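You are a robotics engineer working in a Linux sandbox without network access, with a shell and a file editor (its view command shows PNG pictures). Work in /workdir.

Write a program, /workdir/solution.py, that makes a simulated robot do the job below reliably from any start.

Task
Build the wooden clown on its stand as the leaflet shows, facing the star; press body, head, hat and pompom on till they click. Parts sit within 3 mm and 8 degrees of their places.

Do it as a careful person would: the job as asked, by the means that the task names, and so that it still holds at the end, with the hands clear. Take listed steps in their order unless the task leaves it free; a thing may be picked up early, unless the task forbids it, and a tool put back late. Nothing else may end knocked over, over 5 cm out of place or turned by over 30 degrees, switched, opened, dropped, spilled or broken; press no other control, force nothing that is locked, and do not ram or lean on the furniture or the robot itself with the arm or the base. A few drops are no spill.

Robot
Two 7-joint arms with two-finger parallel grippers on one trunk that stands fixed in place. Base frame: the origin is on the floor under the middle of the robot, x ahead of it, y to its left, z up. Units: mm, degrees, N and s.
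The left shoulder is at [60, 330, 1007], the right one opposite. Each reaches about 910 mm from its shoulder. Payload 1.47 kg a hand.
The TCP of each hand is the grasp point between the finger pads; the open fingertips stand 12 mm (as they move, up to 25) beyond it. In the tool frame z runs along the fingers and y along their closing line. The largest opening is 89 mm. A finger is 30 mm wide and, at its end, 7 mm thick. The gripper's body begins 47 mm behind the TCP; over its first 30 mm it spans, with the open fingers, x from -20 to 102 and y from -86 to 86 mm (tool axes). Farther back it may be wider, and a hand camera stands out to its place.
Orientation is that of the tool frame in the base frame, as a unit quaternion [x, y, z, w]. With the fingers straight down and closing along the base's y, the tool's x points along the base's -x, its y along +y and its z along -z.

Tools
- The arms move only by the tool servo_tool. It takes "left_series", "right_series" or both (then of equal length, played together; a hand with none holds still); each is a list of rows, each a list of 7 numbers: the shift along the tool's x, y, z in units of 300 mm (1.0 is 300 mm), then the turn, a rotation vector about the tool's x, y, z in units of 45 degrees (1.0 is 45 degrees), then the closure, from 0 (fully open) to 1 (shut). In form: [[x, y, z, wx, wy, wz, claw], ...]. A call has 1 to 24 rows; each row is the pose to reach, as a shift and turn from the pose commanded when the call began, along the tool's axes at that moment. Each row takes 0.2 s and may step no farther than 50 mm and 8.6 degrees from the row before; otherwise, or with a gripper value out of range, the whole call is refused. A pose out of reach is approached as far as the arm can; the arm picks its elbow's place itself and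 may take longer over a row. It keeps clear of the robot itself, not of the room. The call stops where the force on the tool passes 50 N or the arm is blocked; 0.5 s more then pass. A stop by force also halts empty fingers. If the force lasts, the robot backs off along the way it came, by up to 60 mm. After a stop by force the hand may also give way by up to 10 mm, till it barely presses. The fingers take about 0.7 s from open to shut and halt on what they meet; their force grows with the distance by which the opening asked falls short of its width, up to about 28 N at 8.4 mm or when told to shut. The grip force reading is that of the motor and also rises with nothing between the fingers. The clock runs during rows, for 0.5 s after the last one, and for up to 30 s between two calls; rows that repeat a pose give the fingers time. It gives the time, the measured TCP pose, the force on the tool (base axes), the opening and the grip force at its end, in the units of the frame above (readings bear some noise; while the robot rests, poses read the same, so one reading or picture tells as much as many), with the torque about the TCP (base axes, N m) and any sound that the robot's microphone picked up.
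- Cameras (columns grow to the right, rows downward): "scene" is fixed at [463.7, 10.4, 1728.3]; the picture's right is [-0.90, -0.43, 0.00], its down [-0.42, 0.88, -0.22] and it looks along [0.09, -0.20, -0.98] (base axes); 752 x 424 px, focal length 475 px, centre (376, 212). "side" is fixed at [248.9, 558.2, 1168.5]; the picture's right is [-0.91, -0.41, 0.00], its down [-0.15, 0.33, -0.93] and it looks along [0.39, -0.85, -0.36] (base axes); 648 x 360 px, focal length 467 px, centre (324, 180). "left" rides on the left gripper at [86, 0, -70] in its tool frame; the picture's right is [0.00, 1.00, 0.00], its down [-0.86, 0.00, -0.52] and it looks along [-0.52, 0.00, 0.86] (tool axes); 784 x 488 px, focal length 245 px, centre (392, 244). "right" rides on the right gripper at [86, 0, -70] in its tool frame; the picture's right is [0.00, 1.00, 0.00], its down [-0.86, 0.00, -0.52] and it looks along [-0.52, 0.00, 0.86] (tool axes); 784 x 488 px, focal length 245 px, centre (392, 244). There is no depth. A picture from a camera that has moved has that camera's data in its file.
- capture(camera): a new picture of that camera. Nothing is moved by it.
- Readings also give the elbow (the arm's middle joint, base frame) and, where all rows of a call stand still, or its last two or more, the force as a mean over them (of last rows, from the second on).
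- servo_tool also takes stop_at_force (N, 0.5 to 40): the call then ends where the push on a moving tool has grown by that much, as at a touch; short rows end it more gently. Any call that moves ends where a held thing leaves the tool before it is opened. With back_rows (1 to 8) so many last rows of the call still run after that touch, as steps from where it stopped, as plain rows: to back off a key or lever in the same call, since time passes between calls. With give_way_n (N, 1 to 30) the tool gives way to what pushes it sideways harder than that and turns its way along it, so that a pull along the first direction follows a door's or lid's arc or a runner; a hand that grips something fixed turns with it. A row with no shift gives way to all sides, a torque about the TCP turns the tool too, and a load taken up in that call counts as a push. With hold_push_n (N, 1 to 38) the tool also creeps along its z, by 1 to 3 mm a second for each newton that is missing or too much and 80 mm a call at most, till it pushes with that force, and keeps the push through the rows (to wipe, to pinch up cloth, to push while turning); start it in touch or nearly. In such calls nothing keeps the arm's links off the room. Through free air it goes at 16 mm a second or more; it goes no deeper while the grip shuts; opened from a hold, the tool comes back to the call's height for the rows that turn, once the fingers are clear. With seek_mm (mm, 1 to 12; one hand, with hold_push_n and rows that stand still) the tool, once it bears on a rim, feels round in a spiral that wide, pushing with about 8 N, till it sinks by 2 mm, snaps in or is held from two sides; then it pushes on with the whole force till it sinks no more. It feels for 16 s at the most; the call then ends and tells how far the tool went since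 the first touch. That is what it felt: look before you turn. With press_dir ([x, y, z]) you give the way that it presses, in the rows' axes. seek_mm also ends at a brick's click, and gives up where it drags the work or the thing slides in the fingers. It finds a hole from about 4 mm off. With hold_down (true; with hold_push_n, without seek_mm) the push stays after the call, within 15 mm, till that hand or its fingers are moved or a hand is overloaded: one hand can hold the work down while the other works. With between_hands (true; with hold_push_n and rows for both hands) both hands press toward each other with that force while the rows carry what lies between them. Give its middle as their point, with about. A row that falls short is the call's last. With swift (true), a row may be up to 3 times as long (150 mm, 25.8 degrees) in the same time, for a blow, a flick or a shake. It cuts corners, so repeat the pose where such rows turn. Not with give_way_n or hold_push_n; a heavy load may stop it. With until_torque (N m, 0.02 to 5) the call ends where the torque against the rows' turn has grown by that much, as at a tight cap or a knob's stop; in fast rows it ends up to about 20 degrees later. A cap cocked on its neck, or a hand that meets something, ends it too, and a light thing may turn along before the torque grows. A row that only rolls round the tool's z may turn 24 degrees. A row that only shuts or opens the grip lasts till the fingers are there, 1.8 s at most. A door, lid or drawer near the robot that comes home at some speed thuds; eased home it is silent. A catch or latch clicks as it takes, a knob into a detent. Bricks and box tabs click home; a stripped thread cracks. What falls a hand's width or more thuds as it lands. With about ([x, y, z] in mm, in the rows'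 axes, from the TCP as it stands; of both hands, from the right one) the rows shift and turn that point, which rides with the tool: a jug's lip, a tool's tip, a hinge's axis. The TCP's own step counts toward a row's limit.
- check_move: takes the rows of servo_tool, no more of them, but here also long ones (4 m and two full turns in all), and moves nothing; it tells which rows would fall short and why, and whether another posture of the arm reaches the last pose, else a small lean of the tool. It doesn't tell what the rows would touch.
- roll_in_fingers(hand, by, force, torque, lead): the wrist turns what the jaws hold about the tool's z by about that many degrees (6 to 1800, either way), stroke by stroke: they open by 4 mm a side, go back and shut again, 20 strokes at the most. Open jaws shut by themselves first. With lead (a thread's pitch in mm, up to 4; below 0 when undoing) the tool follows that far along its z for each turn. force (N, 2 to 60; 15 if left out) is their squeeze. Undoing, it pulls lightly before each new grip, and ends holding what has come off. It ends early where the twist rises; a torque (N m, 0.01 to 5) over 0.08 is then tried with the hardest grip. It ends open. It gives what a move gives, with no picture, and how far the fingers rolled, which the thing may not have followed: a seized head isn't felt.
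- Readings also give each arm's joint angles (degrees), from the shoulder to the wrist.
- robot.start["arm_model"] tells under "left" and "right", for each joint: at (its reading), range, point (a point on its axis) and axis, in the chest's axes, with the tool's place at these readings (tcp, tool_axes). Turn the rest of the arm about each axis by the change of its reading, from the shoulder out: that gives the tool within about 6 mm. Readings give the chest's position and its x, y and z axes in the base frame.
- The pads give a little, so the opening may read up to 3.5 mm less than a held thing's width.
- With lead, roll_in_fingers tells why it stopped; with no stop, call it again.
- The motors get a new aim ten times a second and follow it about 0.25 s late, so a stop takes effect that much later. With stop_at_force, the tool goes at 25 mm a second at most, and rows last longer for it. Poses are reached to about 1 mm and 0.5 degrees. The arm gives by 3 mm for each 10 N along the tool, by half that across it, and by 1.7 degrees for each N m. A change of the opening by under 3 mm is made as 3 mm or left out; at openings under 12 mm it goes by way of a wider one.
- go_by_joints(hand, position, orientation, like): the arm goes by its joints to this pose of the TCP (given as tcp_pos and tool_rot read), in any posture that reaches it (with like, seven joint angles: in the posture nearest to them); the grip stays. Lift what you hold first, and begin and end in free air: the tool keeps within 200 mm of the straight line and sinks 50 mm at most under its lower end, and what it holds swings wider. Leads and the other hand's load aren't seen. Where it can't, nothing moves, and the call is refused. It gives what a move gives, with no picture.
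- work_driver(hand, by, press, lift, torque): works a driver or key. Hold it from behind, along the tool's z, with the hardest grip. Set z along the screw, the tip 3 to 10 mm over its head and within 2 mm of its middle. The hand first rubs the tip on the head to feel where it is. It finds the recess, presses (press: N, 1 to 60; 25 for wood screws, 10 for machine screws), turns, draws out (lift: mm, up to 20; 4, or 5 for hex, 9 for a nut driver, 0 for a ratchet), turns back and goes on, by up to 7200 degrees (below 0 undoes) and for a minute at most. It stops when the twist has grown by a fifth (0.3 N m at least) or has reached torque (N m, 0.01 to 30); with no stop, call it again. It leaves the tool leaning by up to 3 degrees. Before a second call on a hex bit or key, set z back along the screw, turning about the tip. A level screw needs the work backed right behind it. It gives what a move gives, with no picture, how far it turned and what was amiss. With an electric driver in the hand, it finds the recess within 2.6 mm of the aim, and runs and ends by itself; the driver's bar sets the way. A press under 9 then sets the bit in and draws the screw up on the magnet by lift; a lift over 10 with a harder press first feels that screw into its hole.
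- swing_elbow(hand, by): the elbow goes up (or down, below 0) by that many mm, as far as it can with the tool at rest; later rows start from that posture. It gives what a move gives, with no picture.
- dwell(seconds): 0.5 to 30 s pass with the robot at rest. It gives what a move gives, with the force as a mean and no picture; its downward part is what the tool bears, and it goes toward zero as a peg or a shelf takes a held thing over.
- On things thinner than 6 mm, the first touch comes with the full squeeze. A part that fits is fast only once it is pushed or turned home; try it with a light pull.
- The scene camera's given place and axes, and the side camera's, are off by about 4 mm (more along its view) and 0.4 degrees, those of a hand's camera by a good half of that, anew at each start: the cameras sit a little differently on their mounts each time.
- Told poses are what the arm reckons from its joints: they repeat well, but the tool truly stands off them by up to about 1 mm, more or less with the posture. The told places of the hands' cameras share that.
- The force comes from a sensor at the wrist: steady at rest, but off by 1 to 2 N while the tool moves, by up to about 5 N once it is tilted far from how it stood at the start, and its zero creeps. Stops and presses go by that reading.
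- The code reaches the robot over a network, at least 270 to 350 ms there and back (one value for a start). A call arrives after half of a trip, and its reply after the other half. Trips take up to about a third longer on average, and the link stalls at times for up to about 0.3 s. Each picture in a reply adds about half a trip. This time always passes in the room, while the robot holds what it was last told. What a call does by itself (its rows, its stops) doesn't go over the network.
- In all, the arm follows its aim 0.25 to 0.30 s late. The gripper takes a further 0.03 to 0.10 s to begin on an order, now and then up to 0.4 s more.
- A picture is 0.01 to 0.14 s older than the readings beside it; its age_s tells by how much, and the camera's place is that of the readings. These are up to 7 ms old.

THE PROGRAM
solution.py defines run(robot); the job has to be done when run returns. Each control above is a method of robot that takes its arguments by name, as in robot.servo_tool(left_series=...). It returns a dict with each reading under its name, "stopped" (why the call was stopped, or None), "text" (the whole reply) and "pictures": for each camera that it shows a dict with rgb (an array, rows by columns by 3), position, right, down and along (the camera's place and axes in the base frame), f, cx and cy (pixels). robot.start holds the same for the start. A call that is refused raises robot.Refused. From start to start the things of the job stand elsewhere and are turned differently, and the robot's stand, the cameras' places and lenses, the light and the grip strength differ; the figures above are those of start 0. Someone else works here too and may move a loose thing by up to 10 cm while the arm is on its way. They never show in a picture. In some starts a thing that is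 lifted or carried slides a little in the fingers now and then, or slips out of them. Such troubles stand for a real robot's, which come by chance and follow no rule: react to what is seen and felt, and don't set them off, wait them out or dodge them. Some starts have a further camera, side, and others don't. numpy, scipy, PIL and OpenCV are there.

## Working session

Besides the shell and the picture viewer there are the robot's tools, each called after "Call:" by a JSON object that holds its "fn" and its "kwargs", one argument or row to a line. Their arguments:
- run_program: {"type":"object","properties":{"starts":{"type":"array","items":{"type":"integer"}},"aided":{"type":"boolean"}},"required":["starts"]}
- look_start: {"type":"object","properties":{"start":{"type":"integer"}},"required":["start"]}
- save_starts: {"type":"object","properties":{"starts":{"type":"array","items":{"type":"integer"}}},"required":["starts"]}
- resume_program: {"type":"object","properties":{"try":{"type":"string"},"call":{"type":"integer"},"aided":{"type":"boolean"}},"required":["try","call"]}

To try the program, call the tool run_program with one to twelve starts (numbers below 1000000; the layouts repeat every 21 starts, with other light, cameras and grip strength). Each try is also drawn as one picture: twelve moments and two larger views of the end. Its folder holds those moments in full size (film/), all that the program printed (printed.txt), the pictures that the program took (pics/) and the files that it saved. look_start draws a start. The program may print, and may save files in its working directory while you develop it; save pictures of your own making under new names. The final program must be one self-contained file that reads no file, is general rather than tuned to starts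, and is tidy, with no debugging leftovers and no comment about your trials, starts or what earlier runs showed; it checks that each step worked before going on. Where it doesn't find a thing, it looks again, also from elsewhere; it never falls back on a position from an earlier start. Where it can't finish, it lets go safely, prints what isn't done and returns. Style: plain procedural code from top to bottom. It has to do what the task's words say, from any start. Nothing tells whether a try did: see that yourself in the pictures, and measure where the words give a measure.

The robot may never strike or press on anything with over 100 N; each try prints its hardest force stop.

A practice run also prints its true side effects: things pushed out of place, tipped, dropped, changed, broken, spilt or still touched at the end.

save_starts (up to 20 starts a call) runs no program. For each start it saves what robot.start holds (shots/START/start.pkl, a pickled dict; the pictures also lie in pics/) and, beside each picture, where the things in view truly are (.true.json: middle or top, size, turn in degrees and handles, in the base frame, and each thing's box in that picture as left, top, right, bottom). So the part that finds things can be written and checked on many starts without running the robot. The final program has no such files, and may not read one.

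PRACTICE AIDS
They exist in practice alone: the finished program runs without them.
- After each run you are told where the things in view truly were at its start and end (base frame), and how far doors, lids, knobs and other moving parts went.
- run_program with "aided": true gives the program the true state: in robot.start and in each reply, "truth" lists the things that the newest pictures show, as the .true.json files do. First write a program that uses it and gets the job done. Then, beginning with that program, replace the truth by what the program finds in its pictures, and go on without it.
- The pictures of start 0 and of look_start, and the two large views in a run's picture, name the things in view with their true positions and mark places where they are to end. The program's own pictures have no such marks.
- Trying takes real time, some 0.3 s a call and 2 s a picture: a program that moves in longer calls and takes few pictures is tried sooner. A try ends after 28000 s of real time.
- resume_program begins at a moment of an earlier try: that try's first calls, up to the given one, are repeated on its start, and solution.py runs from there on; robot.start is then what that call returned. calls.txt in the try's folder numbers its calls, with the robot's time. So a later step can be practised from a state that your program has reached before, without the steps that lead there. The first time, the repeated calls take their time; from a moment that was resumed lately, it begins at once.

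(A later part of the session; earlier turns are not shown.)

```bash
cd /workdir && sed -n 380,750p src/g_hands.py
```

```text
    return [opening for opening, gap in zip(openings, gaps) if gap >= min(gaps[0], 4)][-1]


def reach_for(part, move):
    """Brings the open hand before a part and looks; gives the tool's pose for the grip."""
    hand, former = move['hand'], move['place']
    tool, part['pose'] = former @ move['grip'], former
    park(OTHER[hand])
    go_to_open(hand, tool, move['posture'], roomy_opening(tool, move['width'], obstacles_besides(part)))
    check_presence(part, snapshot(hand))
    change = part['pose'] @ invert(former)
    pads = backed(tool, 5 - fingertip(move['width']))[:3, 3]
    swing = turn('Z', 0 if part['kind'] in ROUND else to_vector(change[:3, :3])[2])
    return frame(apply(change, pads[None])[0] * [1, 1, 0] + pads * UP, swing) @ shifted(tool, -pads)


def go_to_open(hand, tool, posture, opening):
    """Brings a hand with some opening to where it comes in from; it travels with the narrower opening."""
    if opening < ARMS[hand]['opening']:
        get_clear(hand)
        set_opening(hand, opening)
    go_to(hand, backed(tool, BACK_OFF), posture)
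    if opening > ARMS[hand]['opening'] + 1:
        set_opening(hand, opening)


def come_in(hand, tool):
    """Comes in along the fingers; tells whether they got there."""
    glide(hand, [backed(tool, BACK_OFF - 12)])
    short = feel_to(hand, tool)
    if 1.0 < short < 4:
        glide(hand, [shifted(ARMS[hand]['pose'], UP)])
    return short < 4


def take_hold(hand, part, tool, width):
    arm = ARMS[hand]
    start = arm['pose']
    if come_in(hand, tool):
        set_opening(hand, 0)
        log('gripped', part['kind'], 'opening', arm['opening'], 'of', width)  # DEV
        if max(EMPTY, width - 14) < arm['opening'] < width + 5:
            across = arm['pose'][:3, 1]
            part['pose'] = shifted(part['pose'], across * (across @ (arm['pose'] - tool)[:3, 3]))
            grip = invert(arm['pose']) @ part['pose']
            arm.update(load=part, grip=grip, settled=grip, width=width, since=part.get('setbacks', 0))
            return
        set_opening(hand, max(width, arm['opening']) + PLAY)
    glide(hand, [start])
    part.update(misses=part.get('misses', 0) + 1, looked=False, fallen=True)
    raise Setback('the %s hand got no hold of the %s' % (hand, part['kind']))


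def let_go(hand):
    """Opens the fingers a little and backs off along them."""
    arm = ARMS[hand]
    arm['load'] = None
    set_opening(hand, max(arm['width'], arm['opening']) + PLAY)
    glide(hand, [backed(arm['pose'], BACK_OFF)], 10)


def put_away(hand, count=400):
    """Lays what a hand holds onto a free spot of the table, as low as it can lie while it is in the fingers."""
    arm = ARMS[hand]
    part = arm['load']
    if part is None:
        return
    park(OTHER[hand])
    feel_to(hand, shifted(arm['pose'], LIFT * UP), 8, 8)
    kind, spots = part['kind'], free_spots(part, 4) or [arm['pose'][:3, 3]]
    axes = aim(RNG.uniform(-90, 90, count), RNG.uniform(0, 55, count), RNG.uniform(0, 360, count))
    tools = set_on_table(kind, axes @ arm['grip'][:3, :3], np.resize(spots, (count, 3))) @ invert(arm['grip'])
    corners = np.concatenate([piece['corners'] for piece in hand_pieces(arm['width'])])
    tools = shifted(tools, np.maximum(0, ROOM['top'] + 4 - apply(tools, corners)[..., 2].min(1))[:, None] * UP)
    costs, postures = rate(hand, tools, np.full(count, arm['width']), obstacles_besides(part), LIFT)
    costs += centre_of(dict(part, pose=tools @ arm['grip']))[:, 2] / 2
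    goal = shifted(arm['pose'], (ROOM['top'] + 20 - arm['pose'][2, 3]) * UP)
    for i in np.argsort(costs)[:min(6, np.isfinite(costs).sum())]:
        try:
            go_to(hand, shifted(tools[i], LIFT * UP), postures[i])
        except NoWay:
            continue
        goal = shifted(tools[i], -2 * UP)
        break
    feel_to(hand, goal, 3)
    let_go(hand)
    part.update(lost=True, fallen=True, misses=0)


def empty_hands(but=None):
    for hand in HANDS:
        if ARMS[hand]['load'] is not but:
            put_away(hand)


def make_stroke(move, thing):
    """Pushes with the shut fingers, or drags under their tips, if a thing is still there; tells how far they went."""
    hand, path, former = move['hand'], move['path'], centre_of(thing)
    arm = ARMS[hand]
    park(OTHER[hand])
    go_to_open(hand, move['tool'], move['posture'], 0)
    check_presence(thing, snapshot(hand))
    tool = shifted(move['tool'], (centre_of(thing) - former) * [1, 1, 0])
    arrived = come_in(hand, tool)
    if arrived and move['on_top']:
        feel_to(hand, shifted(arm['pose'], -7 * UP), 3, 2)
        glide(hand, [arm['pose']] * 3 + [shifted(arm['pose'], path[-1])], 4, hold_push_n=7,
              press_dir=(-arm['pose'][2, :3]).tolist())
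    elif arrived:
        for goal in shifted(tool, path + (arm['pose'][2, 3] - tool[2, 3]) * UP):
            if feel_to(hand, goal) > 3:
                break
    clear = shifted(arm['pose'], 6 * UP if move['on_top'] else -3 * unit(path[-1] - path[-2]))
    went = (arm['pose'] - tool)[:3, 3] @ unit(path[-1])
    glide(hand, [clear, backed(clear, BACK_OFF)], 10)
    return went


def shove(part, move):
    """Pushes or drags a loose part along the table."""
    pushed = max(0, make_stroke(move, part) - 8) * unit(move['path'][-1])
    part.update(pose=shifted(part['pose'], pushed), lost=True, fallen=True, misses=0, shoves=part.get('shoves', 0) + 1)


def pick(part, move):
    hand, way = move['hand'], UP
    arm = ARMS[hand]
    take_hold(hand, part, reach_for(part, move), move['width'])
    if part['kind'] == 'balloon' and part['pose'][2, 2] > 0.9:      # its stick jams as it leans in the hole
        pivot, lean = apply(part['pose'], 7 * UP[None])[0], to_vector(swing_between(part['pose'][:3, 2], UP))
        feel_to(hand, frame(pivot, from_vector(min(4, length(lean)) * unit(lean))) @ shifted(arm['pose'], -pivot))
        way = part['pose'][:3, 2]
    if feel_to(hand, shifted(arm['pose'], LIFT * way), 12, 8) > LIFT - 15:
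        let_go(hand)
        part.update(misses=part.get('misses', 0) + 1, looked=False, fallen=True)
        raise Setback('the %s is stuck' % part['kind'])
    check_hold(hand, [snapshot(hand)])


def set_down(part, move):
    hand = move['hand']
    arm = ARMS[hand]
    park(OTHER[hand])
    go_to(hand, shifted(move['place'] @ invert(arm['grip']), LIFT * UP), move['posture'])
    check_hold(hand, [snapshot(hand)])
    tool = move['place'] @ invert(arm['grip'])
    tool = shifted(tool, max(0, 1 - room_gap(apply(tool, hand_points(arm['opening']))).min()) * UP)
    glide(hand, [shifted(tool, 15 * UP)])
    feel_to(hand, shifted(tool, -UP), 4, 3)
    let_go(hand)
    doubtful = abs(move['place'][2, 2]) < 0.999 or part['kind'] == 'pompom'
    part.update(pose=move['place'], looked=False, fallen=doubtful, misses=0)
    check_presence(part, snapshot(hand))


def meeting_postures(part, move):
    """The postures in which both hands can hold a part at once, low over a free stretch of table."""
    taker, giver = move['hand'], OTHER[move['hand']]
    grips = {giver: invert(ARMS[giver]['grip']), taker: move['grip']}
    widths = {giver: ARMS[giver]['width'], taker: move['width']}
    across = unit(grips['right'][:3, 2] - grips['left'][:3, 2])
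    count, obstacles = 1500, obstacles_besides(part)
    axes = (from_vector(RNG.normal(0, 22, (count, 3)) * [1, 0, 1]) @ turn('Y', RNG.uniform(0, 360, count))
            @ Rotation.align_vectors([0, 1, 0], across)[0].as_matrix())
    spots = RNG.uniform((ROOM['front'] + 50, -300, 60), (700, 150, 230), (count, 3)) + ROOM['top'] * UP
    places = frame(spots - axes @ MODELS[part['kind']]['middle'], axes)
    flat = obstacles[thin_out(obstacles * [1, 1, 0], 12), :2]
    costs = ((spots[:, 2] - ROOM['top']) / 50 + np.maximum(0, 600 - spots[:, 0]) / 40
             + np.maximum(0, 60 - length(spots[:, None, :2] - flat).min(1)) / 30)
    live, postures = np.arange(count), {hand: np.zeros((count, 7)) for hand in HANDS}
    for hand in HANDS:
        tools = places[live] @ grips[hand]
        cost, postures[hand][live] = rate(hand, tools, np.full(len(live), widths[hand]), obstacles, 0, alone=True)
        costs[live] += cost + np.where(hand_gap(tools, widths[hand], obstacles, 30) > 25, 0, np.inf)
        live = live[np.isfinite(costs[live])]
    if len(live):
        live = live[arm_gaps('right', postures['right'][live], obstacles, postures['left'][live]) > 15]
    if not len(live):
        raise Setback('the hands find no place to meet')
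    best = live[costs[live].argmin()]
    log('meeting', spots[best], 'cost %.1f' % costs[best], len(live), 'tools', [(places[best] @ grips[h])[:3, 2] for h in HANDS])  # DEV
    return {hand: postures[hand][best] for hand in HANDS}


def pass_over(part, move):
    taker, giver = move['hand'], OTHER[move['hand']]
    postures = meeting_postures(part, move)
    park(taker)
    travel(giver, postures[giver])
    fingers = hand_points(ARMS[giver]['width'] + PLAY)
    tool = part['pose'] @ move['grip']
    go_to_open(taker, tool, postures[taker], roomy_opening(tool, move['width'], apply(ARMS[giver]['pose'], fingers)))
    pictures = [snapshot(hand) for hand in HANDS]
    check_hold(giver, pictures)
    tool = part['pose'] @ move['grip']
    if hand_gap(tool[None], ARMS[taker]['opening'], apply(ARMS[giver]['pose'], fingers))[0] < 0:
        raise Setback('the fingers are in the way of each other')
    seen = refine(pictures, dict(part), known_things(part), (3, 2, 2), taker, (np.eye(3), (3, 3, 3), (1, 1, 1)))
    ARMS[giver]['load'], part['pose'] = None, seen['pose']
    try:
        take_hold(taker, part, seen['pose'] @ move['grip'], move['width'])
    except Setback:
        ARMS[giver]['load'] = part
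        raise
    let_go(giver)
    check_hold(taker, [snapshot(hand) for hand in HANDS])


def side_views(hand, part, spot, coming):
    """Pictures of a held part and the peg at a spot, taken from two sides by the free hand."""
    pictures, carrier = [], the(STEPS[part['kind']]['carrier'])
    for side in (-35, 35):
        ideal = aim(heading(spot - ARMS[hand]['pivots'][0]) + side, 70)[:, 2]
        try:
            pictures.append(watch(hand, spot + 5 * UP, ideal, [part, carrier], pictures, coming))
        except NoWay:
            break
    return pictures


def line_up(hand, part, seat, pictures):
    """Brings a held part just over its peg, looking again after each correction; gives the tool's pose at the seat."""
    arm, kind = ARMS[hand], part['kind']
    sides = len(pictures)
    for look in range(4):
        pictures, steady = pictures + [snapshot(hand)], look > 0 and sides > 1
        check_hold(hand, pictures, steady)
        tool = aligned(kind, measure_seat(part, seat, pictures, hand, steady), part['pose']) @ invert(arm['grip'])
        above = shifted(tool, (STEPS[kind]['entry'] + 4) * UP)
        shift, swing = (above - arm['pose'])[:3, 3], length(to_vector(above[:3, :3] @ arm['pose'][:3, :3].T))
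        log('  line up: shift', shift, 'swing %.1f' % swing)  # DEV
        glide(hand, [shifted(above, 4 * UP)] * int(length(shift[:2]) > 2 or swing > 5) + [above], 10)
        if length((arm['pose'] - above)[:2, 3]) > 0.3:
            glide(hand, [above])
        if length(shift) < 2 and swing < 4:
            break
        pictures = [snapshot(OTHER[hand])] if sides else []
    return tool


def find_entry(hand, kind, tool, drop):
    """Feels whether a held part enters; the balloon's blunt stick taps round its hole.  Gives the tool's pose."""
    entry = STEPS[kind]['entry']
    for tap in range(10 if kind == 'balloon' else 1):
        probe = shifted(tool, 0.55 * np.sqrt(tap) * turn('Z', 137.5 * tap)[:, 0])
        if tap:
            glide(hand, [shifted(ARMS[hand]['pose'], 3 * UP), shifted(probe, (entry + 3) * UP)])
        if feel_to(hand, shifted(probe, max(drop, entry - 7) * UP), 4, 1.5) < 4.5:
            log('  entered at tap', tap)  # DEV
            feel_to(hand, shifted(probe, drop * UP), 6, 4)
            break
    return probe


def lower_onto(hand, part, seat, tool, drop, steady):
    """Slides a held part down its peg, to a height of drop over its seat, and makes sure that it is on."""
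    arm, kind = ARMS[hand], part['kind']
    entry, clicks = STEPS[kind]['entry'], LINK['clicks']
    stray = RNG.normal(0, min(0.4 * part.get('peg misses', 0), 1), 3) * [1, 1, 0]
    tool = find_entry(hand, kind, shifted(tool, stray), drop)
    for _ in range(3):
        pictures = [snapshot(each) for each in HANDS]
        measure_hold(hand, pictures)
        place = measure_seat(part, seat, pictures, hand, steady)
        side, height, tilt, spin = misfit(kind, part['pose'], place)
        log('descended', kind, 'side %.1f height %.1f of %.0f tilt %.1f spin %.1f' % (side, height, drop, tilt, spin), 'hand', (arm['pose'] - tool)[:3, 3], 'F', arm['force'])  # DEV
        if LINK['clicks'] == clicks and (side > 3.5 or height > entry - 2.5 or tilt > 25):
            break
        middle, upright = centre_of(part) if kind in ROUND else part['pose'][:3, 3], aligned(kind, place, part['pose'])
        swing = upright[:3, :3] @ part['pose'][:3, :3].T if tilt > 4 else turn('Z', -spin)
        goal = frame(middle, swing) @ shifted(arm['pose'], -middle)
        if tilt > 4 or abs(spin) > 1.5:
            feel_to(hand, goal)
        down = height < drop + 3 + 1.5 * (kind in CLICKING) or LINK['clicks'] > clicks
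        if down or feel_to(hand, shifted(goal, (drop - height) * UP), 8, 3) < 2:
            return
    else:
        if kind != 'shoe' or height < 25:
            return
    glide(hand, [shifted(arm['pose'], (tool[2, 3] + entry + HOVER - arm['pose'][2, 3]) * UP)], 6)
    part.update({'peg misses': part.get('peg misses', 0) + 1, 'fallen': True})
    ROOM['jostled'] = part['peg misses'] % 2 == 0
    raise Setback('the %s missed its peg' % kind)


def mount(part, move):
    hand, stand, kind = move['hand'], the('stand'), part['kind']
    arm, entry, clicks = ARMS[hand], STEPS[kind]['entry'], LINK['clicks']
    seat = min(free_seats(kind), key=lambda seat: misfit(kind, move['place'], place_of(kind, seat))[0])
    drop = max(0, misfit(kind, move['place'], place_of(kind, seat))[1])
    tool = move['place'] @ invert(arm['grip'])
    coming = inverse(hand, np.array([tool, backed(tool, BACK_OFF)]), move['posture'], 14)[0]
    park(OTHER[hand])
    try:
        go_to(hand, shifted(tool, (entry - drop + HOVER) * UP), move['posture'])
        check_presence(stand, snapshot(hand))
        pictures = side_views(OTHER[hand], part, place_of(kind, seat)[:3, 3] + entry * UP, coming)
        lower_onto(hand, part, seat, line_up(hand, part, seat, pictures), drop, len(pictures) > 1)
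        if DEV.get('peg press'): clicks += 1  # DEV
        if kind in CLICKING and LINK['clicks'] == clicks:
            press(hand)
        let_go(hand)
    finally:
        side, height = misfit(kind, part['pose'], place_of(kind, seat))[:2]
        if not holder_of(part) and side < 8 and height < entry + HOVER + 5:       # let go, or slipped out over its peg
            part.update(seat=seat, pose=place_of(kind, seat), clicked=LINK['clicks'] > clicks, lost=False,
                        fault='is not checked')
    judge_seat(part, [snapshot(hand), snapshot(OTHER[hand])])


def straighten(part, place):
    """Takes a placed part again, and turns it and pushes it to where it belongs."""
    kind = part['kind']
    move = plan_touch(part, *grips_for(part), aligned(kind, place, part['pose']))
    hand, clicks, tool = move['hand'], LINK['clicks'], reach_for(part, move)
    arm, reckoned = ARMS[hand], shifted(place, (part['pose'] - move['place'])[:3, 3] * [1, 1, 0])
    take_hold(hand, part, tool, move['width'])
    goal, height = aligned(kind, reckoned, part['pose']) @ invert(arm['grip']), misfit(kind, part['pose'], place)[1]
    feel_to(hand, shifted(goal, height * UP), 8, 2)
    for _ in range(5 if kind == 'hat' else 1):
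        feel_to(hand, shifted(goal, min(height, 0) * UP), 8, 2)
        if length((goal - arm['pose'])[:2, 3]) < 0.45:
            break
    if kind in CLICKING and not part['clicked'] and LINK['clicks'] == clicks:
        press(hand)
    let_go(hand)
    part.update(pose=place, clicked=part['clicked'] or LINK['clicks'] > clicks)


def swivel(shoe, place):
    """Turns a placed shoe by its toe, whatever it carries by now.  Only the last stroke counts as a correction."""
    move = plan_swivel(shoe, place)
    make_stroke(move, the('stand'))
    shoe.update(pose=move['place'], corrections=shoe['corrections'] - (not move['whole']))


def press_home(part, place):
    """Presses on the top of a placed part with the fingertips, which hold its peg between them."""
    move = plan_touch(part, *pressing_grips(part['kind']), part['pose'])
    hand, clicks = move['hand'], LINK['clicks']
    ARMS[hand]['width'] = move['width']
    if come_in(hand, reach_for(part, move)):
        set_opening(hand, 0)
        press(hand)
    let_go(hand)
    part.update(pose=place, clicked=LINK['clicks'] > clicks, misses=part.get('misses', 0) + 1)


def put_right(part):
    """Takes a closer look at a placed part that seems faulty, and mends what this shows."""
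    slopes = (68, 55, 20) if part['kind'] != 'pompom' else (60, 45, 20)
    pictures = views_of(centre_of(part), slopes[:2 + (part['kind'] in MARKED)], [part])
    place = judge_seat(part, pictures) if pictures else part['pose']
    if part['fault']:
        part['corrections'] = part.get('corrections', 0) + 1
    if part['fault'] in ('has not clicked', 'sits askew', 'leans'):
        empty_hands()
    if part['fault'] == 'is off its peg' and part['corrections'] > 2 * part['clicked']:
        part.update(lost=True, fallen=True)
    elif part['fault'] == 'has not clicked':
        press_home(part, place)
    elif part['fault'] == 'sits askew' and part['kind'] == 'shoe' and misfit('shoe', part['pose'], place)[1] < 2.5:
        swivel(part, place)
    elif part['fault'] == 'sits askew':
        straighten(part, place)
    elif part['fault'] == 'leans':
        straighten(the('hat'), the('stand')['pose'] @ the('hat')['seat'])
```

```bash
cd /workdir && cat src/h_job.py && cat src/a_head.py && sed -n 80,140p dev.py
```

```text
# ---------------------------------------------------------------- the job

ACTIONS = {'pick': pick, 'pass': pass_over, 'set down': set_down, 'mount': mount, 'shove': shove}


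def free_seats(kind):
    taken = [thing['seat'][0, 3] for thing in placed_things() if thing['kind'] == kind]
    return [seat for seat in seats_of(kind) if seat[0, 3] not in taken]


def unfinished(kind):
    """The parts of a kind that are still to be worked on, the most pressing first."""
    parts = [thing for thing in THINGS if thing['kind'] == kind
             and ('seat' not in thing or thing['fault'] and thing.get('corrections', 0) + thing.get('searches', 0) < 5)]
    return sorted(parts, key=lambda part: (not holder_of(part), 'seat' not in part, part.get('setbacks', 0) // 3,
                                           not part.get('fallen'), not part.get('lost')))


def needs_a_look(part):
    doubtful = part['kind'] in MARKED or part.get('fallen') or part['score'] < SURE[part['kind']]
    return doubtful and not part.get('looked') and not holder_of(part)


def carry_out(part, moves):
    for move in moves:
        DEV['tag'] = part['kind'] + ' ' + move['action']; log('==', DEV['tag'], move['hand'], 'tilt %.0f' % angle_between((move.get('place', np.eye(4)) @ move.get('grip', move.get('tool')))[:3, 2], -UP), 'width', move.get('width'))  # DEV
        ACTIONS[move['action']](part, move)
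    for arm in ARMS.values():
        arm['barred'] = []


def set_aside(part):
    """Takes a part of a later step out of the way, if it lies where the growing clown would hem it in."""
    empty_hands()
    stand = the('stand')
    if stand.get('lost') or part.get('lost') or length((centre_of(part) - centre_of(stand))[:2]) > 150:
        return
    moves = plan_aside(part)
    if moves and needs_a_look(part):
        inspect(part)
        return set_aside(part)
    carry_out(part, moves)


def move_balloon(part):
    """Plants the balloon in another hole of its rack, if that lets a hand get at a part; tells whether it does."""
    balloon, step = the('balloon'), STEPS['balloon']
    former, costs = balloon['pose'], {}
    if (balloon is part or balloon.get('lost') or 'seat' in balloon or balloon.get('moves', 0) > 2 or former[2, 2] < 0.9
            or length(centre_of(balloon) - centre_of(part)) > 220 or the('rack').get('lost')):
        return False
    for along in RACK_HOLES:
        balloon['pose'] = the('rack')['pose'] @ frame((along, 0, 2.4))
        if length(balloon['pose'][:3, 3] - former[:3, 3]) > 30:
            costs[along] = pick_cost(part) + pick_cost(balloon)
    balloon['pose'] = former
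    if not np.isfinite(min(costs.values())):
        return False
    log('move balloon', costs)  # DEV
    STEPS['balloon'] = dict(seats=((min(costs, key=costs.get), 0, 2.4, 0),), entry=13.6, carrier='rack')
    try:
        work(['balloon'])
    finally:
        STEPS['balloon'] = step
        balloon.pop('seat', None)
        balloon.update(moves=balloon.get('moves', 0) + 1, corrections=0, misses=0, tries=0)
        part['misses'] = 0
    return True


def check_clown():
    """Looks the clown over for parts that have been turned or knocked off since they were placed."""
    DEV['tag'] = 'check'  # DEV
    middle = 97 if 'seat' in the('body') else 40
    for kinds, height, slopes in ((('pompom',), 180, (65, 65)),
                                  (('shoe', 'arm', 'head', 'balloon'), middle, (70, 70, 45))):
        parts = [part for part in placed_things() if part['kind'] in kinds]
        pictures = views_of(the('stand')['pose'][:3, 3] + height * UP, slopes, parts) if parts else []
        for part in parts if pictures else []:
            part['corrections'] = 1
            judge_seat(part, pictures)


def advance(part):
    """Does the next thing that a part needs."""
    for thing in THINGS:
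        if thing.get('lost') and (thing['pose'] is not None or thing is part or thing['kind'] == 'stand'):
            return find_again(thing)
    if ROOM.pop('jostled', False):
        return check_clown()
    if 'seat' in part:
        return put_right(part)
    empty_hands(but=part)
    if needs_a_look(part):
        return inspect(part)
    hand = holder_of(part)
    failures = part.get('setbacks', 0) - ARMS[hand]['since'] if hand else 0
    seats = [place_of(part['kind'], seat) for seat in free_seats(part['kind'])]
    moves = plan_moves(part, seats, failures > 2) if (failures < 6 if hand else part.get('misses', 0) < 4) else []
    if not moves and hand:
        return put_away(hand)
    if not moves and not part.get('looked'):
        return inspect(part)
    if not moves:
        moves = plan_shove(part, obstacles_besides(part))
        if not (moves and moves[0]['frees'] and part.get('shoves', 0) < 2) and move_balloon(part):
            return
    if not moves:
        raise Setback('no hand gets at the %s' % part['kind'])
    carry_out(part, moves)


def attempt(action, *arguments):
    """Does something and tells whether it worked.  What went wrong is printed."""
    try:
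        action(*arguments)
    except (Setback, LINK['robot'].Refused, LookupError, ValueError) as setback:
        log('SETBACK', setback)  # DEV
        DEV['setbacks'] = DEV.get('setbacks', 0) + 1  # DEV
        if not isinstance(setback, Setback): import traceback; log('EXCEPTION', traceback.format_exc())  # DEV
        print(setback)
        return False
    return True


def insist(action, *arguments):
    """Attempts something till it works, three times at most; tells whether it did."""
    return any(attempt(action, *arguments) for _ in range(3))


def work(kinds):
    """Works on the earliest part of some steps that needs it; tells whether they all come to sit as they should."""
    while True:
        due = [part for kind in kinds for part in unfinished(kind)]
        if not due:
            return True
        if DEV.get('setbacks', 0) > 26 or LINK['time'] > 4200: return False  # DEV
        due[0]['tries'] = due[0].get('tries', 0) + 1
        if due[0]['tries'] > 40 or any(thing.get('lost') and thing.get('searches', 0) > 2 for thing in THINGS):
            return False
        if not attempt(advance, due[0]):
            due[0]['setbacks'] = due[0].get('setbacks', 0) + 1


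def review(kinds):
    """Checks the clown and mends it, till nothing more has to be mended; tells whether the work can go on."""
    for _ in range(3):
        insist(check_clown)
        corrections = sum(part.get('corrections', 0) for part in THINGS)
        if not work(kinds):
            return False
        if corrections == sum(part.get('corrections', 0) for part in THINGS):
            break
    return True


def build():
    """Follows the leaflet step by step, with a review before the body covers the shoes and another at the end."""
    kinds = list(STEPS)
    for done, kind in enumerate(kinds, 1):
        for part in [thing for thing in THINGS if thing['kind'] in kinds[done:-1]]:
            attempt(set_aside, part)
        if not work(kinds[:done]) or kind in ('bead', 'balloon') and not review(kinds[:done]):
            return


def run(robot):
    LINK['robot'] = robot
    build_models()
    build_colour_table()
    load_arms(robot.start)
    if insist(survey, robot.start):
        attempt(build)
    for hand in HANDS:
        insist(put_away, hand)
        insist(park, hand)
    left = [thing for thing in THINGS if thing['kind'] in STEPS and ('seat' not in thing or thing['fault'])]
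    for part in left:
        print('not done: the %s %s' % (part['kind'], part['fault'] if 'seat' in part else 'is not mounted'))
    print('the clown is built' if THINGS and not left else 'the clown is not finished')
"""Builds the wooden clown on its stand.

The hand cameras survey the table and calibrate themselves, and a model of every part is fitted
to the pictures.  Each part is then picked up, passed to the other hand or set down again where
the first grip does not suit its place, lined up over its peg while the free hand watches,
lowered by feel, pressed home if it clicks, and checked.

Units are mm, degrees and N.  A pose is a 4 x 4 matrix in the base frame.
"""
import cv2
import numpy as np
from scipy import ndimage
from scipy.sparse.csgraph import dijkstra
from scipy.spatial import ConvexHull, KDTree
from scipy.spatial.transform import Rotation

HANDS = ('right', 'left')
OTHER = {'right': 'left', 'left': 'right'}
FULL_OPENING = 88.9
UP = np.array([0.0, 0.0, 1.0])
RNG = np.random.default_rng(0)

# The leaflet: each part's seats on the stand (x, y, z, turn), how far its peg goes in, and what carries it.
STEPS = dict(
    shoe=dict(seats=((-15, 0, 14.5, 0), (15, 0, 14.5, 0)), entry=59.5, carrier='stand'),
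    frill=dict(seats=((-15, 0, 26.8, 0), (15, 0, 26.8, 0)), entry=47.2, carrier='stand'),
    bead=dict(seats=((-15, 0, 35, 0), (15, 0, 35, 0)), entry=39, carrier='stand'),
    body=dict(seats=((0, 0, 59.6, 0),), entry=14.4, carrier='stand'),
    arm=dict(seats=((-19, 0, 98.2, 180), (19, 0, 98.2, 0)), entry=10.4, carrier='body'),
    ruff=dict(seats=((0, 0, 113, 0),), entry=22.5, carrier='body'),
    head=dict(seats=((0, 0, 122.4, 0),), entry=13.2, carrier='body'),
    hair=dict(seats=((0, 0, 162.4, 0),), entry=20, carrier='head'),
    hat=dict(seats=((0, 0, 170.6, 0),), entry=11.8, carrier='head'),
    pompom=dict(seats=((0, 0, 196.6, 0),), entry=7, carrier='hat'),
    balloon=dict(seats=((42, 28, 2.4, 0),), entry=11.6, carrier='stand'))
CLICKING = dict(body=(52.8, 8), head=(39.9, 5.8), hat=(25.9, 5), pompom=(16, 0))   # top face and width of the peg on it
LOOSE = ('shoe', 'frill', 'bead', 'ruff', 'hair', 'balloon')
ROUND = ('frill', 'bead', 'ruff', 'hair', 'hat', 'pompom', 'balloon')
TWO_SIDED = ('frill', 'bead', 'ruff', 'hair')

LINK = {}      # the robot, and how many clicks it has heard
ARMS = {}      # for each hand: its kinematic chain, its readings, its camera and what it holds
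ROOM = {}      # table, wall, leaflet and clutter, as surveyed
THINGS = []    # the stand, the rack and the parts, as last seen


# ---------------------------------------------------------------- poses

def frame(position=(0, 0, 0), rotation=np.eye(3)):
    """A pose, or an array of poses, from positions and rotation matrices."""
    position, rotation = np.asarray(position, float), np.asarray(rotation, float)
    pose = np.zeros(np.broadcast_shapes(position.shape[:-1], rotation.shape[:-2]) + (4, 4))
    pose[..., :3, :3], pose[..., :3, 3], pose[..., 3, 3] = rotation, position, 1
    return pose


def turn(axes, *angles):
    """Rotation matrices for successive turns about the moving axes, as in turn('ZY', 90, 45)."""
    angles = np.stack(np.broadcast_arrays(*angles), -1)
    matrices = Rotation.from_euler(axes, angles.reshape(-1, len(axes)), degrees=True).as_matrix()
    return matrices.reshape(angles.shape[:-1] + (3, 3))


def from_vector(vector):
    return Rotation.from_rotvec(vector, degrees=True).as_matrix()


def to_vector(rotation):
    return Rotation.from_matrix(rotation).as_rotvec(degrees=True)


def invert(pose):
    back = np.swapaxes(pose[..., :3, :3], -1, -2)
    return frame(-(back @ pose[..., :3, 3:])[..., 0], back)


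def apply(pose, points):
    """Points (n x 3) carried by a pose, or by each of several poses."""
    return points @ np.swapaxes(pose[..., :3, :3], -1, -2) + pose[..., None, :3, 3]


def shifted(pose, shift):
    return frame(pose[..., :3, 3] + shift, pose[..., :3, :3])


def backed(tools, distance):
    return shifted(tools, -distance * tools[..., :3, 2])


def length(vectors):
    return np.sqrt((np.asarray(vectors) ** 2).sum(-1))


def unit(vectors):
    return vectors / (length(vectors)[..., None] + 1e-12)


def angle_between(a, b):
    return np.degrees(np.arccos(np.clip((unit(a) * unit(b)).sum(-1), -1, 1)))


def swing_between(a, b):
    """The least turn that takes one direction to another."""
    return from_vector(unit(np.cross(a, b)) * angle_between(a, b)[..., None])


def heading(vector):
    return np.degrees(np.arctan2(vector[..., 1], vector[..., 0]))


def aim(azimuth, tilt, roll=0.0):
    """Tool axes with the fingers tilted from straight down towards an azimuth; camera uppermost at no roll."""
    return turn('ZY', azimuth, -np.asarray(tilt)) @ np.diag([1.0, -1.0, -1.0]) @ turn('Z', roll)
def init12():
    global TABLE12
    load_arms(pickle.load(open('/workdir/shots/12/start.pkl','rb')))
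    TABLE12=table_colour([oldpic(f) for f in glob.glob('/workdir/runs/004_start12/*_0.png')])
    ps=load12('004','*_0')[:8]
    fit(ps,[],[],reaches=(16,10,6,3,2),calibrate=True)
def loadclose(run):
    """survey + close pictures, things from truth; returns list of scenes (pictures, thing, around)"""
    ps,tr=loadsurvey(run)
    things=[dict(kind=t['kind'],pose=truepose(t),truth=t) for t in tr]
    for f in sorted(glob.glob(f'/workdir/runs/{run}/p0*.png'))[12:]:
        p=loadpic(f); p['pose']=p['told']@ARMS[p['hand']]['mount']; ps.append(p)
    for t in things:
        t['pics']=[p for p in ps if any(x['name']==t['truth']['name'] and x['centre']==t['truth']['centre'] for x in p['truth']) and within(p,project(p,centre_of(t))[0],10) and project(p,centre_of(t))[1]<230]
        t['pics'].sort(key=lambda p:(p['state']['tag']!=t['kind'],project(p,centre_of(t))[1]))
    return ps,things
def boxc(t): return apply(t['pose'],MODELS[t['kind']]['box'][None])[0]
def restore(run,name):
    """state at a picture"""
    n=int(run.split('start')[-1])%21
    load_arms(pickle.load(open(f'/workdir/shots/{n%20}/start.pkl','rb')))
    s=pickle.load(open(f'/workdir/runs/{run}/{name}.pkl','rb'))
    ROOM.update(s['room'],clutter=np.zeros((0,3))); THINGS[:]=[dict(t) for t in s['things']]
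    for h in HANDS:
        ARMS[h].update({k:v for k,v in s['arms'][h].items() if v is not None}); ARMS[h]['parked']=inverse(h,PARKING[h])[0][0]
        ARMS[h]['load']=None if s['loads'][h] is None else THINGS[s['loads'][h]]
        ARMS[h].setdefault('width',ARMS[h]['opening'])
    DEV['truth']=s['truth']
    return s
def pics(run,*ns): return [loadpic(f'/workdir/runs/{run}/p{n:03d}.png') for n in ns]
def restore_room(run,name):
    s=restore(run,name); ROOM.update(pickle.load(open(f'/workdir/rooms/{run}.pkl','rb'))['room']); return s
def room_map(scale=1.6,extra=()):
    im=np.full((int(480*scale),int(1000*scale),3),255,np.uint8)
    def px(p): return np.c_[(400-p[:,1])*scale,(920-p[:,0])*scale].astype(int)
    def dots(p,c):
        for (u,v),cc in zip(px(p),np.broadcast_to(c,(len(p),3))): cv2.circle(im,(u,v),2,tuple(map(int,cc)),-1)
    c=ROOM['clutter']; c=c[np.argsort(c[:,2])]; dots(c,np.c_[np.clip((c[:,2]-740)*2.2,0,255),0*c[:,2]+120,255-np.clip((c[:,2]-740)*2.2,0,255)])
    dots(points_of(known_things()),(0,0,0))
    ys=np.arange(-600,400,2.); dots(np.c_[np.interp(ys,*ROOM['leaflet']),ys],(0,200,0))
    for p,c in extra: dots(p,c)
    return im
```

```bash
cd /workdir && cat ed.py && cat slips.py && ./py slips.py | tail -50; ls rooms | head -30; grep -n "def centre_of" -A4 src/*.py
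```

```text
def sub(f,old,new,n=1):
    p='/workdir/src/'+f+'.py'; s=open(p).read()
    assert s.count(old)>=1,('missing',f,old[:70])
    assert n==0 or s.count(old)==n,('count',s.count(old),f,old[:70])
    open(p,'w').write(s.replace(old,new))
def func(f,name,new):
    """replace a whole top-level function (new may hold several, or be empty)"""
    import re
    p='/workdir/src/'+f+'.py'; s=open(p).read()
    m=re.search(r'^def %s\(.*?(?=\n\n\n|\Z)'%name,s,re.S|re.M); assert m,name
    new=new.strip('\n')
    s=s[:m.start()]+new+s[m.end():] if new else s[:m.start()]+s[m.end():].lstrip('\n')
    open(p,'w').write(s.rstrip('\n')+'\n')
import re,glob,numpy as np
def vec(s): return np.array([float(x) for x in s.split()])
for f in sorted(glob.glob('runs/0[12][0-9]_*/log.txt')):
    if f[5:8]<'018' or f[5:8] in('025','026','027','028'): continue
    L=open(f).read().split('\n')
    for i,l in enumerate(L):
        m=re.search(r'SETBACK the (\w+) slipped out of the (\w+)',l)
        if not m: continue
        kind,hand=m.groups()
        mv=[x for x in L[:i] if re.search(r'\] (hop|glide) '+hand,x)][-2:]
        P=[vec(re.search(r'%s \[([^\]]*)\]'%hand,x).group(1)) for x in mv]
        tag=[x for x in L[:i] if '] ==' in x][-1].split('== ')[1].split(' tilt')[0]
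        fa=next((x for x in L[i:] if 'found again '+kind in x),None)
        F=vec(re.search(r'%s \[([^\]]*)\]'%kind,fa).group(1)) if fa else None
        print(f[5:-8].replace('_start',':'),tag,mv[1].split()[1],'from',P[0].round().astype(int),'to',P[1].round().astype(int),'left' if 'left the tool' in mv[1] else '', 'found',None if F is None else F[:2].round().astype(int), 'd', None if F is None else int(min(np.linalg.norm((P[0]+t*(P[1]-P[0])-F)[:2]) for t in np.linspace(0,1,20))))
018:28 arm pass left hop from [ 612 -139  922] to [ 620 -146  930] left found [ 754 -150] d 134
018:37 shoe mount right hop from [ 730 -110  802] to [675 -23 922] left found [541  28] d 143
019:44 shoe mount right glide from [ 661 -105  855] to [ 660 -104  844] left found None d None
019:48 shoe mount right hop from [638 -90 865] to [678 -94 866] left found [588 -78] d 51
019:48 hair mount right hop from [ 622 -379  803] to [ 642 -330  809] left found [ 618 -338] d 18
020:37 body pass left hop from [ 766 -334  808] to [ 703 -258  806] left found [ 716 -252] d 13
020:37 body pass left hop from [ 715 -240  810] to [ 667 -247  850] left found [ 698 -270] d 26
020:37 ruff mount right hop from [ 762 -209  802] to [ 717 -198  936] left found [ 726 -162] d 37
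020:37 head mount right hop from [562  -6 881] to [600 -47 887] left found [565  -8] d 1
024:104 head mount right hop from [ 762 -190  814] to [ 709 -271  828] left found [ 603 -282] d 105
024:105 bead mount right hop from [650  72 820] to [611  44 860] left found [624 -90] d 134
029:113 arm mount right hop from [ 631 -158  858] to [621   7 901] left found [ 783 -147] d 152
029:113 arm pass right hop from [577 -35 885] to [594  29 844] left found None d None
029:117 body mount right hop from [ 689 -465  844] to [ 708 -361  847] left found [ 690 -333] d 33
029:117 pompom mount right hop from [628 -62 889] to [621 -73 961] left found [ 608 -102] d 32
029:118 arm pick right glide from [598  42 767] to [598  42 802]  found [593  67] d 26
029:118 frill mount right hop from [ 664 -184  806] to [ 695 -130  818] left found [ 687 -149] d 2
029:118 bead mount right hop from [ 625 -161  826] to [674  12 871] left found [635 -76] d 13
029:118 bead mount right hop from [ 648 -200  804] to [ 700 -282  869] left found [ 644 -131] d 68
029:120 head mount left hop from [662  48 920] to [672 -90 934] left found [690 231] d 184
015_start0.pkl
015_start1.pkl
015_start10.pkl
015_start12.pkl
015_start2.pkl
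015_start3.pkl
015_start4.pkl
015_start5.pkl
015_start6.pkl
015_start7.pkl
015_start8.pkl
015_start9.pkl
016_start10.pkl
016_start11.pkl
016_start20.pkl
016_start7.pkl
017_start14.pkl
017_start15.pkl
017_start16.pkl
017_start17.pkl
017_start18.pkl
017_start19.pkl
018_start28.pkl
018_start31.pkl
018_start35.pkl
018_start37.pkl
018_start39.pkl
src/c_vision.py:289:def centre_of(thing):
src/c_vision.py-290-    return apply(thing['pose'], MODELS[thing['kind']]['middle'][None])[..., 0, :]
src/c_vision.py-291-
src/c_vision.py-292-
src/c_vision.py-293-def nudged(kind, poses, steps):
```

```bash
cd /workdir && cat src/e_survey.py && cat src/a_log.py
```

```text
# ---------------------------------------------------------------- survey

SURVEY_VIEWS = {       # TCP, azimuth, tilt and roll: varied enough to calibrate the cameras
    'right': [((560, -340, 905), 0, 25, 0), ((620, -300, 905), 0, 8, -75), ((710, -330, 905), -5, 40, 0),
              ((620, -190, 905), 5, 68, 0), ((700, -120, 905), 18, 35, 0), ((580, -170, 905), 0, 8, 75)],
    'left': [((560, 190, 905), -5, 25, 0), ((620, 150, 905), -10, 8, -75), ((710, 160, 905), -10, 40, 0),
             ((610, 40, 905), -15, 68, 0), ((700, -10, 905), -25, 35, 0), ((570, 20, 905), -20, 8, 75)]}
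PARKING = {'right': frame((400, -330, 1090), aim(5, 20)), 'left': frame((420, 380, 1080), aim(0, 20))}


def park(hand):
    """Takes an empty hand out of the way, after the other one if that hems it in; a load stays over the table."""
    arm, other = ARMS[hand], ARMS[OTHER[hand]]
    if arm['load'] is None and np.abs(arm['joints'] - arm['parked']).max() > 15:
        try:
            travel(hand, arm['parked'])
        except NoWay:
            aside = frame((560, other['pivots'][0][1], 950), other['pose'][:3, :3])
            aside = inverse(OTHER[hand], aside, other['joints'])[0][0]
            travel(OTHER[hand], other['parked'] if other['load'] is None else aside)
            travel(hand, arm['parked'])


def measure_room(pictures):
    """Finds the table's front edge, the wall at its right and the foot of the leaflets."""
    xs, ys = np.arange(400, 920, 2.0), np.arange(-800, 300, 2.0)
    spots = np.stack(np.broadcast_arrays(xs[:, None], ys, ROOM['top']), -1)
    votes, views = 0, 1e-9
    for picture in pictures:
        index, seen = index_at(picture, spots)
        weight = seen / project(picture, spots)[1] ** 2
        votes, views = votes + weight * MODELS['colours'][index, TABLE], views + weight
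    table = cv2.morphologyEx((votes / views > 0.5).astype(np.uint8), cv2.MORPH_OPEN, np.ones((7, 7)))
    count, labels, sizes, _ = cv2.connectedComponentsWithStats(table)
    table = labels == 1 + sizes[1:, cv2.CC_STAT_AREA].argmax() if count > 1 else table
    wide = np.flatnonzero(table.sum(0) > 50)
    if len(wide) < 120:
        return
    ends = ndimage.grey_closing(xs[::-1][table[::-1].argmax(0)][wide], 41)
    ends = np.maximum(ndimage.grey_erosion(ends, 15), np.median(ends) - 45)
    ROOM.update(wall=ys[wide[0]] - 2, front=np.median(xs[table[:, wide].argmax(0)]) - 8, leaflet=(ys[wide], ends))


def measure_clutter(pictures):
    """Fills with points the space over the table that no picture shows to be empty or taken by a known thing."""
    cells = np.moveaxis(np.mgrid[ROOM['front'] + 15:850:4, ROOM['wall'] + 15:400:4, 4:120:4], 0, -1) + ROOM['top'] * UP
    empty, views = 0, 0
    for picture in pictures:
        known = ~uncovered(picture, bodies_in(picture, THINGS)[2:])
        plain = (MODELS['colours'][picture['index'], TABLE] > 0.5) | (cv2.dilate(np.uint8(known), np.ones((4, 4))) > 0)
        free, seen = index_at(dict(picture, index=plain), cells)
        eye = picture['pose'][:3, 3]
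        behind = eye + (cells - eye) * ((eye[2] - ROOM['top']) / np.maximum(eye[2] - cells[..., 2:], 1))
        seen &= free | ((behind[..., 0] > ROOM['front'] + 12) & (room_gap(behind + 10 * UP) > 7))
        empty, views = empty + (free & seen), views + seen
    full = empty < 0.15 * views + 0.5 * (views < 6)
    full[..., 0] = ndimage.binary_opening(full[..., 0] & (views[..., 0] > 1), np.ones((2, 2)))
    for level in range(1, full.shape[2]):
        below = full[..., level - 1]
        full[..., level] &= below | ndimage.binary_dilation(below) & (views[..., level] > 2)
    ROOM['clutter'] = cells[full & ~ndimage.binary_erosion(full, border_value=1)]


def blind_costs(eyes, target, things):
    """For each place of an eye, a cost for how much of some things near a spot, and of their marks, is hidden."""
    costs = np.zeros(len(eyes))
    near = [thing for thing in known_things() if length(centre_of(thing) - target) < 150]
    hands = [(hand_pieces(ARMS[hand]['opening']), ARMS[hand]['pose']) for hand in HANDS if ARMS[hand]['load']]
    for thing in things:
        model = MODELS[thing['kind']]
        bodies = hands + [(MODELS[other['kind']]['core'], other['pose']) for other in near if other is not thing]
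        points = apply(thing['pose'], model['points'])
        for point in points[np.argsort(length(points - target))[:240:40]]:
            hidden = first_hits(point, unit(eyes - point), bodies)[0] < length(eyes - point)
            costs += hidden * (1 if thing is things[0] else 1 / len(things))
        if 'marks' in model and thing is things[0]:
            shown, bodies = 0, bodies + [(model['core'], thing['pose'])]
            facings = model['facings'] @ thing['pose'][:3, :3].T
            for point, facing in zip(apply(thing['pose'], model['marks'][:10]), facings):
                ways = unit(eyes - point)
                shown += np.maximum(0, ways @ facing) * (first_hits(point, ways, bodies)[0] > length(eyes - point))
            costs += 4 * np.maximum(0, 1 - shown / 2)
    return costs


def best_looks(hand, looks, target, ideal, things, apart, coming):
    """The best ten of some looks at a spot for which the arm is free, and its postures.

    A look is the azimuth and slope of the line of sight, the camera's roll, its range, and where it shows the spot.
    """
    azimuths, slopes, rolls, ranges, right, down = looks.T
    sights = unit(np.c_[right, down, np.ones(len(looks))])
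    axes = aim(azimuths, slopes, rolls)
    ways, eyes = axes[:, :, 2], target - axes[:, :, 2] * ranges[:, None]
    poses = frame(eyes, axes @ swing_between(sights, UP)) @ invert(CAMERA_MOUNT)
    heights = room_gap(apply(poses, hand_points(FULL_OPENING)[::25])).min(1)
    joints, reached = inverse(hand, poses)
    costs = (angle_between(ways, ideal) / 25 + ranges / 40 + np.maximum(0, 55 - heights) / 30 + 2 * strain(joints)
             + np.abs(joints - ARMS[hand]['joints']).max(1) / 120 + blind_costs(eyes, target, things))
    for picture in apart:
        costs += np.maximum(0, 65 - angle_between(ways, target - picture['pose'][:3, 3])) / 12
    order, obstacles, free = np.argsort(costs), all_obstacles(), []
    order = order[(reached & (heights > 18) & (poses[:, 0, 3] > 340))[order]]
    while len(order) and len(free) < 10:
        batch, order = order[:30], order[30:]
        for posture in [None, *coming]:
            batch = batch[free_gaps(hand, joints[batch], obstacles, posture) > 18] if len(batch) else batch
        free += list(batch)
    DEV['vantages'] = [(costs[i], ranges[i], slopes[i], azimuths[i]) for i in free[:3]] + DEV['vantages'] if len(looks) < 1000 else [(costs[i], ranges[i], slopes[i], azimuths[i]) for i in free]  # DEV
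    return looks[free[:10]], joints[free[:10]]


def vantages(hand, target, ideal, *wishes, count=1200):
    """Free postures from which a hand's camera looks at a spot about along an ideal direction, the best first."""
    spread = RNG.choice([1, 3], count)
    ways = unit(ideal) + RNG.normal(0, 0.22, (count, 3)) * spread[:, None]
    low, high = (-360, 0, -360, 105, -0.35, -0.45), (360, 110, 360, 300, 0.35, 0.05)
    looks = np.c_[heading(ways), angle_between(ways, -UP), RNG.uniform(-180, 180, count),
                  RNG.uniform(105, 150 + 50 * spread), RNG.uniform(low[4:], high[4:], (count, 2))]
    looks, rough = best_looks(hand, looks, target, ideal, *wishes)
    if not len(looks):
        return []
    nearby = np.resize(looks, (400, 6)) + RNG.normal((0, 0, 0, -25, 0, 0), (8, 8, 15, 30, 0.12, 0.12), (400, 6))
    return [*best_looks(hand, np.r_[looks, np.clip(nearby, low, high)], target, ideal, *wishes)[1][:3], *rough]


def watch(hand, target, ideal, things, apart, coming=()):
    """Takes a picture that shows a spot and some things well, and not as other pictures do.

    The place stays free when the other arm takes some coming postures.
    """
    postures = vantages(hand, target, ideal, things, apart, coming)
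    for i, posture in enumerate(postures):
        try:
            travel(hand, posture, 40 + 5 * i)
        except NoWay:
            continue
        log('watch', hand, 'no. %d cost %.1f range %.0f slope %.0f azimuth %.0f' % (i, *DEV['vantages'][i]))  # DEV
        return snapshot(hand)
    raise NoWay('the %s hand finds no place to look from' % hand)


def sweep(jitter=0.0):
    """Pictures of the whole table from high up."""
    pictures = []
    for hand in HANDS:
        park(OTHER[hand])
        for position, azimuth, tilt, roll in SURVEY_VIEWS[hand]:
            for rise in (0, 50, 100):
                spot = np.maximum(position + RNG.uniform(-jitter, jitter, 3), (0, ROOM['wall'] + 175, 0))
                pose = frame(spot + rise * UP, aim(azimuth, tilt, roll))
                joints, reached = inverse(hand, pose)
                if reached[0] and free_gaps(hand, joints, all_obstacles())[0] > 10:
                    travel(hand, joints[0])
                    pictures.append(snapshot(hand))
                    break
        park(hand)
    return pictures


def take_stock(pictures):
    """Looks for everything; what is not found for certain counts as lost."""
    for thorough in (False, True):
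        for kind in SEARCH_ORDER:
            if sum(thing['kind'] == kind for thing in THINGS) < SEARCH_ORDER.count(kind):
                thing = look_for(pictures, kind, THINGS, seeds=16 if thorough else 4)
                if thing and thing['score'] > SURE[kind] - 0.2 * thorough:
                    THINGS.append(thing)


def survey(start):
    """Looks the table over with both hands: calibrates their cameras, measures the room and finds the things."""
    ROOM.update(top=740.0, front=490.0, wall=-480.0, leaflet=([0], [845.0]),
                clutter=np.mgrid[490:850:25, -600:400:25, 860:861].reshape(3, -1).T)
    THINGS.clear()
    scene = picture_from(start['pictures']['scene'])
    develop(scene, table_colour([scene]))
    measure_room([scene])
    for hand in HANDS:
        ARMS[hand]['parked'] = inverse(hand, PARKING[hand])[0][0]
    park(HANDS[1])
    study(sweep())


def study(pictures):
    """Learns the cameras' colours and mounts, the room and the things from the pictures of a sweep."""
    for hand in HANDS:
        ARMS[hand]['table'] = table_colour([picture for picture in pictures if picture['hand'] == hand])
    for picture in pictures:
        develop(picture, ARMS[picture['hand']]['table'])
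    fit(pictures, [], [], reaches=(16, 10, 6, 3, 2), calibrate=True)
    measure_room(pictures)
    take_stock(pictures)
    marks = [thing for thing in THINGS if thing['kind'] in ('stand', 'bead', 'hat', 'shoe', 'body')]
    fit(pictures, marks, [leeway_at_rest(thing) for thing in marks], [thing for thing in THINGS if all(
        thing is not mark for mark in marks)], (3, 2, 2), calibrate=True)
    measure_clutter(pictures)
    for kind in SEARCH_ORDER:
        if sum(thing['kind'] == kind for thing in THINGS) < SEARCH_ORDER.count(kind):
            THINGS.append(dict(kind=kind, pose=None, lost=True, score=0))
    log('room', ROOM['front'], ROOM['wall'], ROOM['leaflet'][1].min(), 'clutter', len(ROOM['clutter']), 'found', len(known_things()), ' '.join('%s %.2f' % (t['kind'], t['score']) for t in THINGS))  # DEV
import json, time, pickle  # DEV
from PIL import Image  # DEV
np.set_printoptions(precision=1, suppress=True, linewidth=220)  # DEV
DEV = dict(count=0, tag='', t0=time.time())  # DEV
def log(*words): print('[%.0f|%.0f]' % (LINK.get('time', 0), time.process_time()), *words, flush=True, file=DEV.get('out') or DEV.setdefault('out', open('log.txt', 'w')))  # DEV
def remarks(reply): return ' | '.join(l for l in reply['text'].split('\n') if not l.startswith(('left_', 'right_', 'chest', 'time', 'truth')))[:400]  # DEV
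def keep(picture, shot):  # DEV
    DEV['count'] += 1  # DEV
    picture['name'] = name = 'p%03d' % DEV['count']  # DEV
    DEV['truth'] = shot.get('truth')  # DEV
    Image.fromarray(picture['raw']).save(name + '.png', compress_level=1)  # DEV
    state = dict(hand=picture['hand'], told=picture['told'], pose=picture['pose'], f=picture['f'], centre=picture['centre'], truth=shot.get('truth'), tag=DEV['tag'], time=LINK['time'],  # DEV
                 arms={h: {k: ARMS[h].get(k) for k in ('pose', 'opening', 'joints', 'mount', 'table', 'grip')} for h in HANDS},  # DEV
                 things=[{k: v for k, v in t.items() if k in ('kind', 'pose', 'seat', 'lost', 'fallen', 'inspected', 'clicked', 'score', 'fault', 'misses')} for t in THINGS], room={k: v for k, v in ROOM.items() if k != 'clutter'}, loads={h: next((i for i, t in enumerate(THINGS) if t is ARMS[h]['load']), None) for h in HANDS})  # DEV
    pickle.dump(state, open(name + '.pkl', 'wb'))  # DEV
    log('picture', name, picture['hand'], DEV['tag'])  # DEV
KIND = {'doll stand': 'stand', 'clown shoe': 'shoe', 'ankle frill': 'frill', 'striped leg bead': 'bead', 'clown body': 'body', 'clown arm': 'arm', 'neck ruff': 'ruff', 'clown head': 'head', 'yarn hair ring': 'hair', 'clown hat': 'hat', 'pompom': 'pompom', 'wooden balloon': 'balloon'}  # DEV
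def true_of(thing):  # DEV
    here = apply(thing['pose'], MODELS[thing['kind']]['box'][None])[0]  # DEV
    return min([t for t in DEV.get('truth') or [] if KIND.get(t['name']) == thing['kind']], key=lambda t: length(here - t['centre']), default=None), here  # DEV
def truth_error(thing):  # DEV
    t, here = true_of(thing)  # DEV
    if t is None: return ''  # DEV
    return '<err %s tilt %.0f/%.0f yaw %.0f>' % (here - t['centre'], angle_between(thing['pose'][:3, 2], UP), t['tilt'], 0 if thing['kind'] in ROUND else (heading(thing['pose'][:3, 0]) - t['yaw'] + 180) % 360 - 180)  # DEV
def true_seat(thing):  # DEV
    t, s = true_of(thing)[0], true_of(the('stand'))[0]  # DEV
    if t is None or s is None: return ''  # DEV
    return '%s size %s tilt %s yaw %.0f' % ((np.array(t['centre']) - np.r_[s['centre'][:2], 740]) @ turn('Z', s['yaw']), t['size'], t['tilt'], (t['yaw'] - s['yaw'] + 180) % 360 - 180)  # DEV
```

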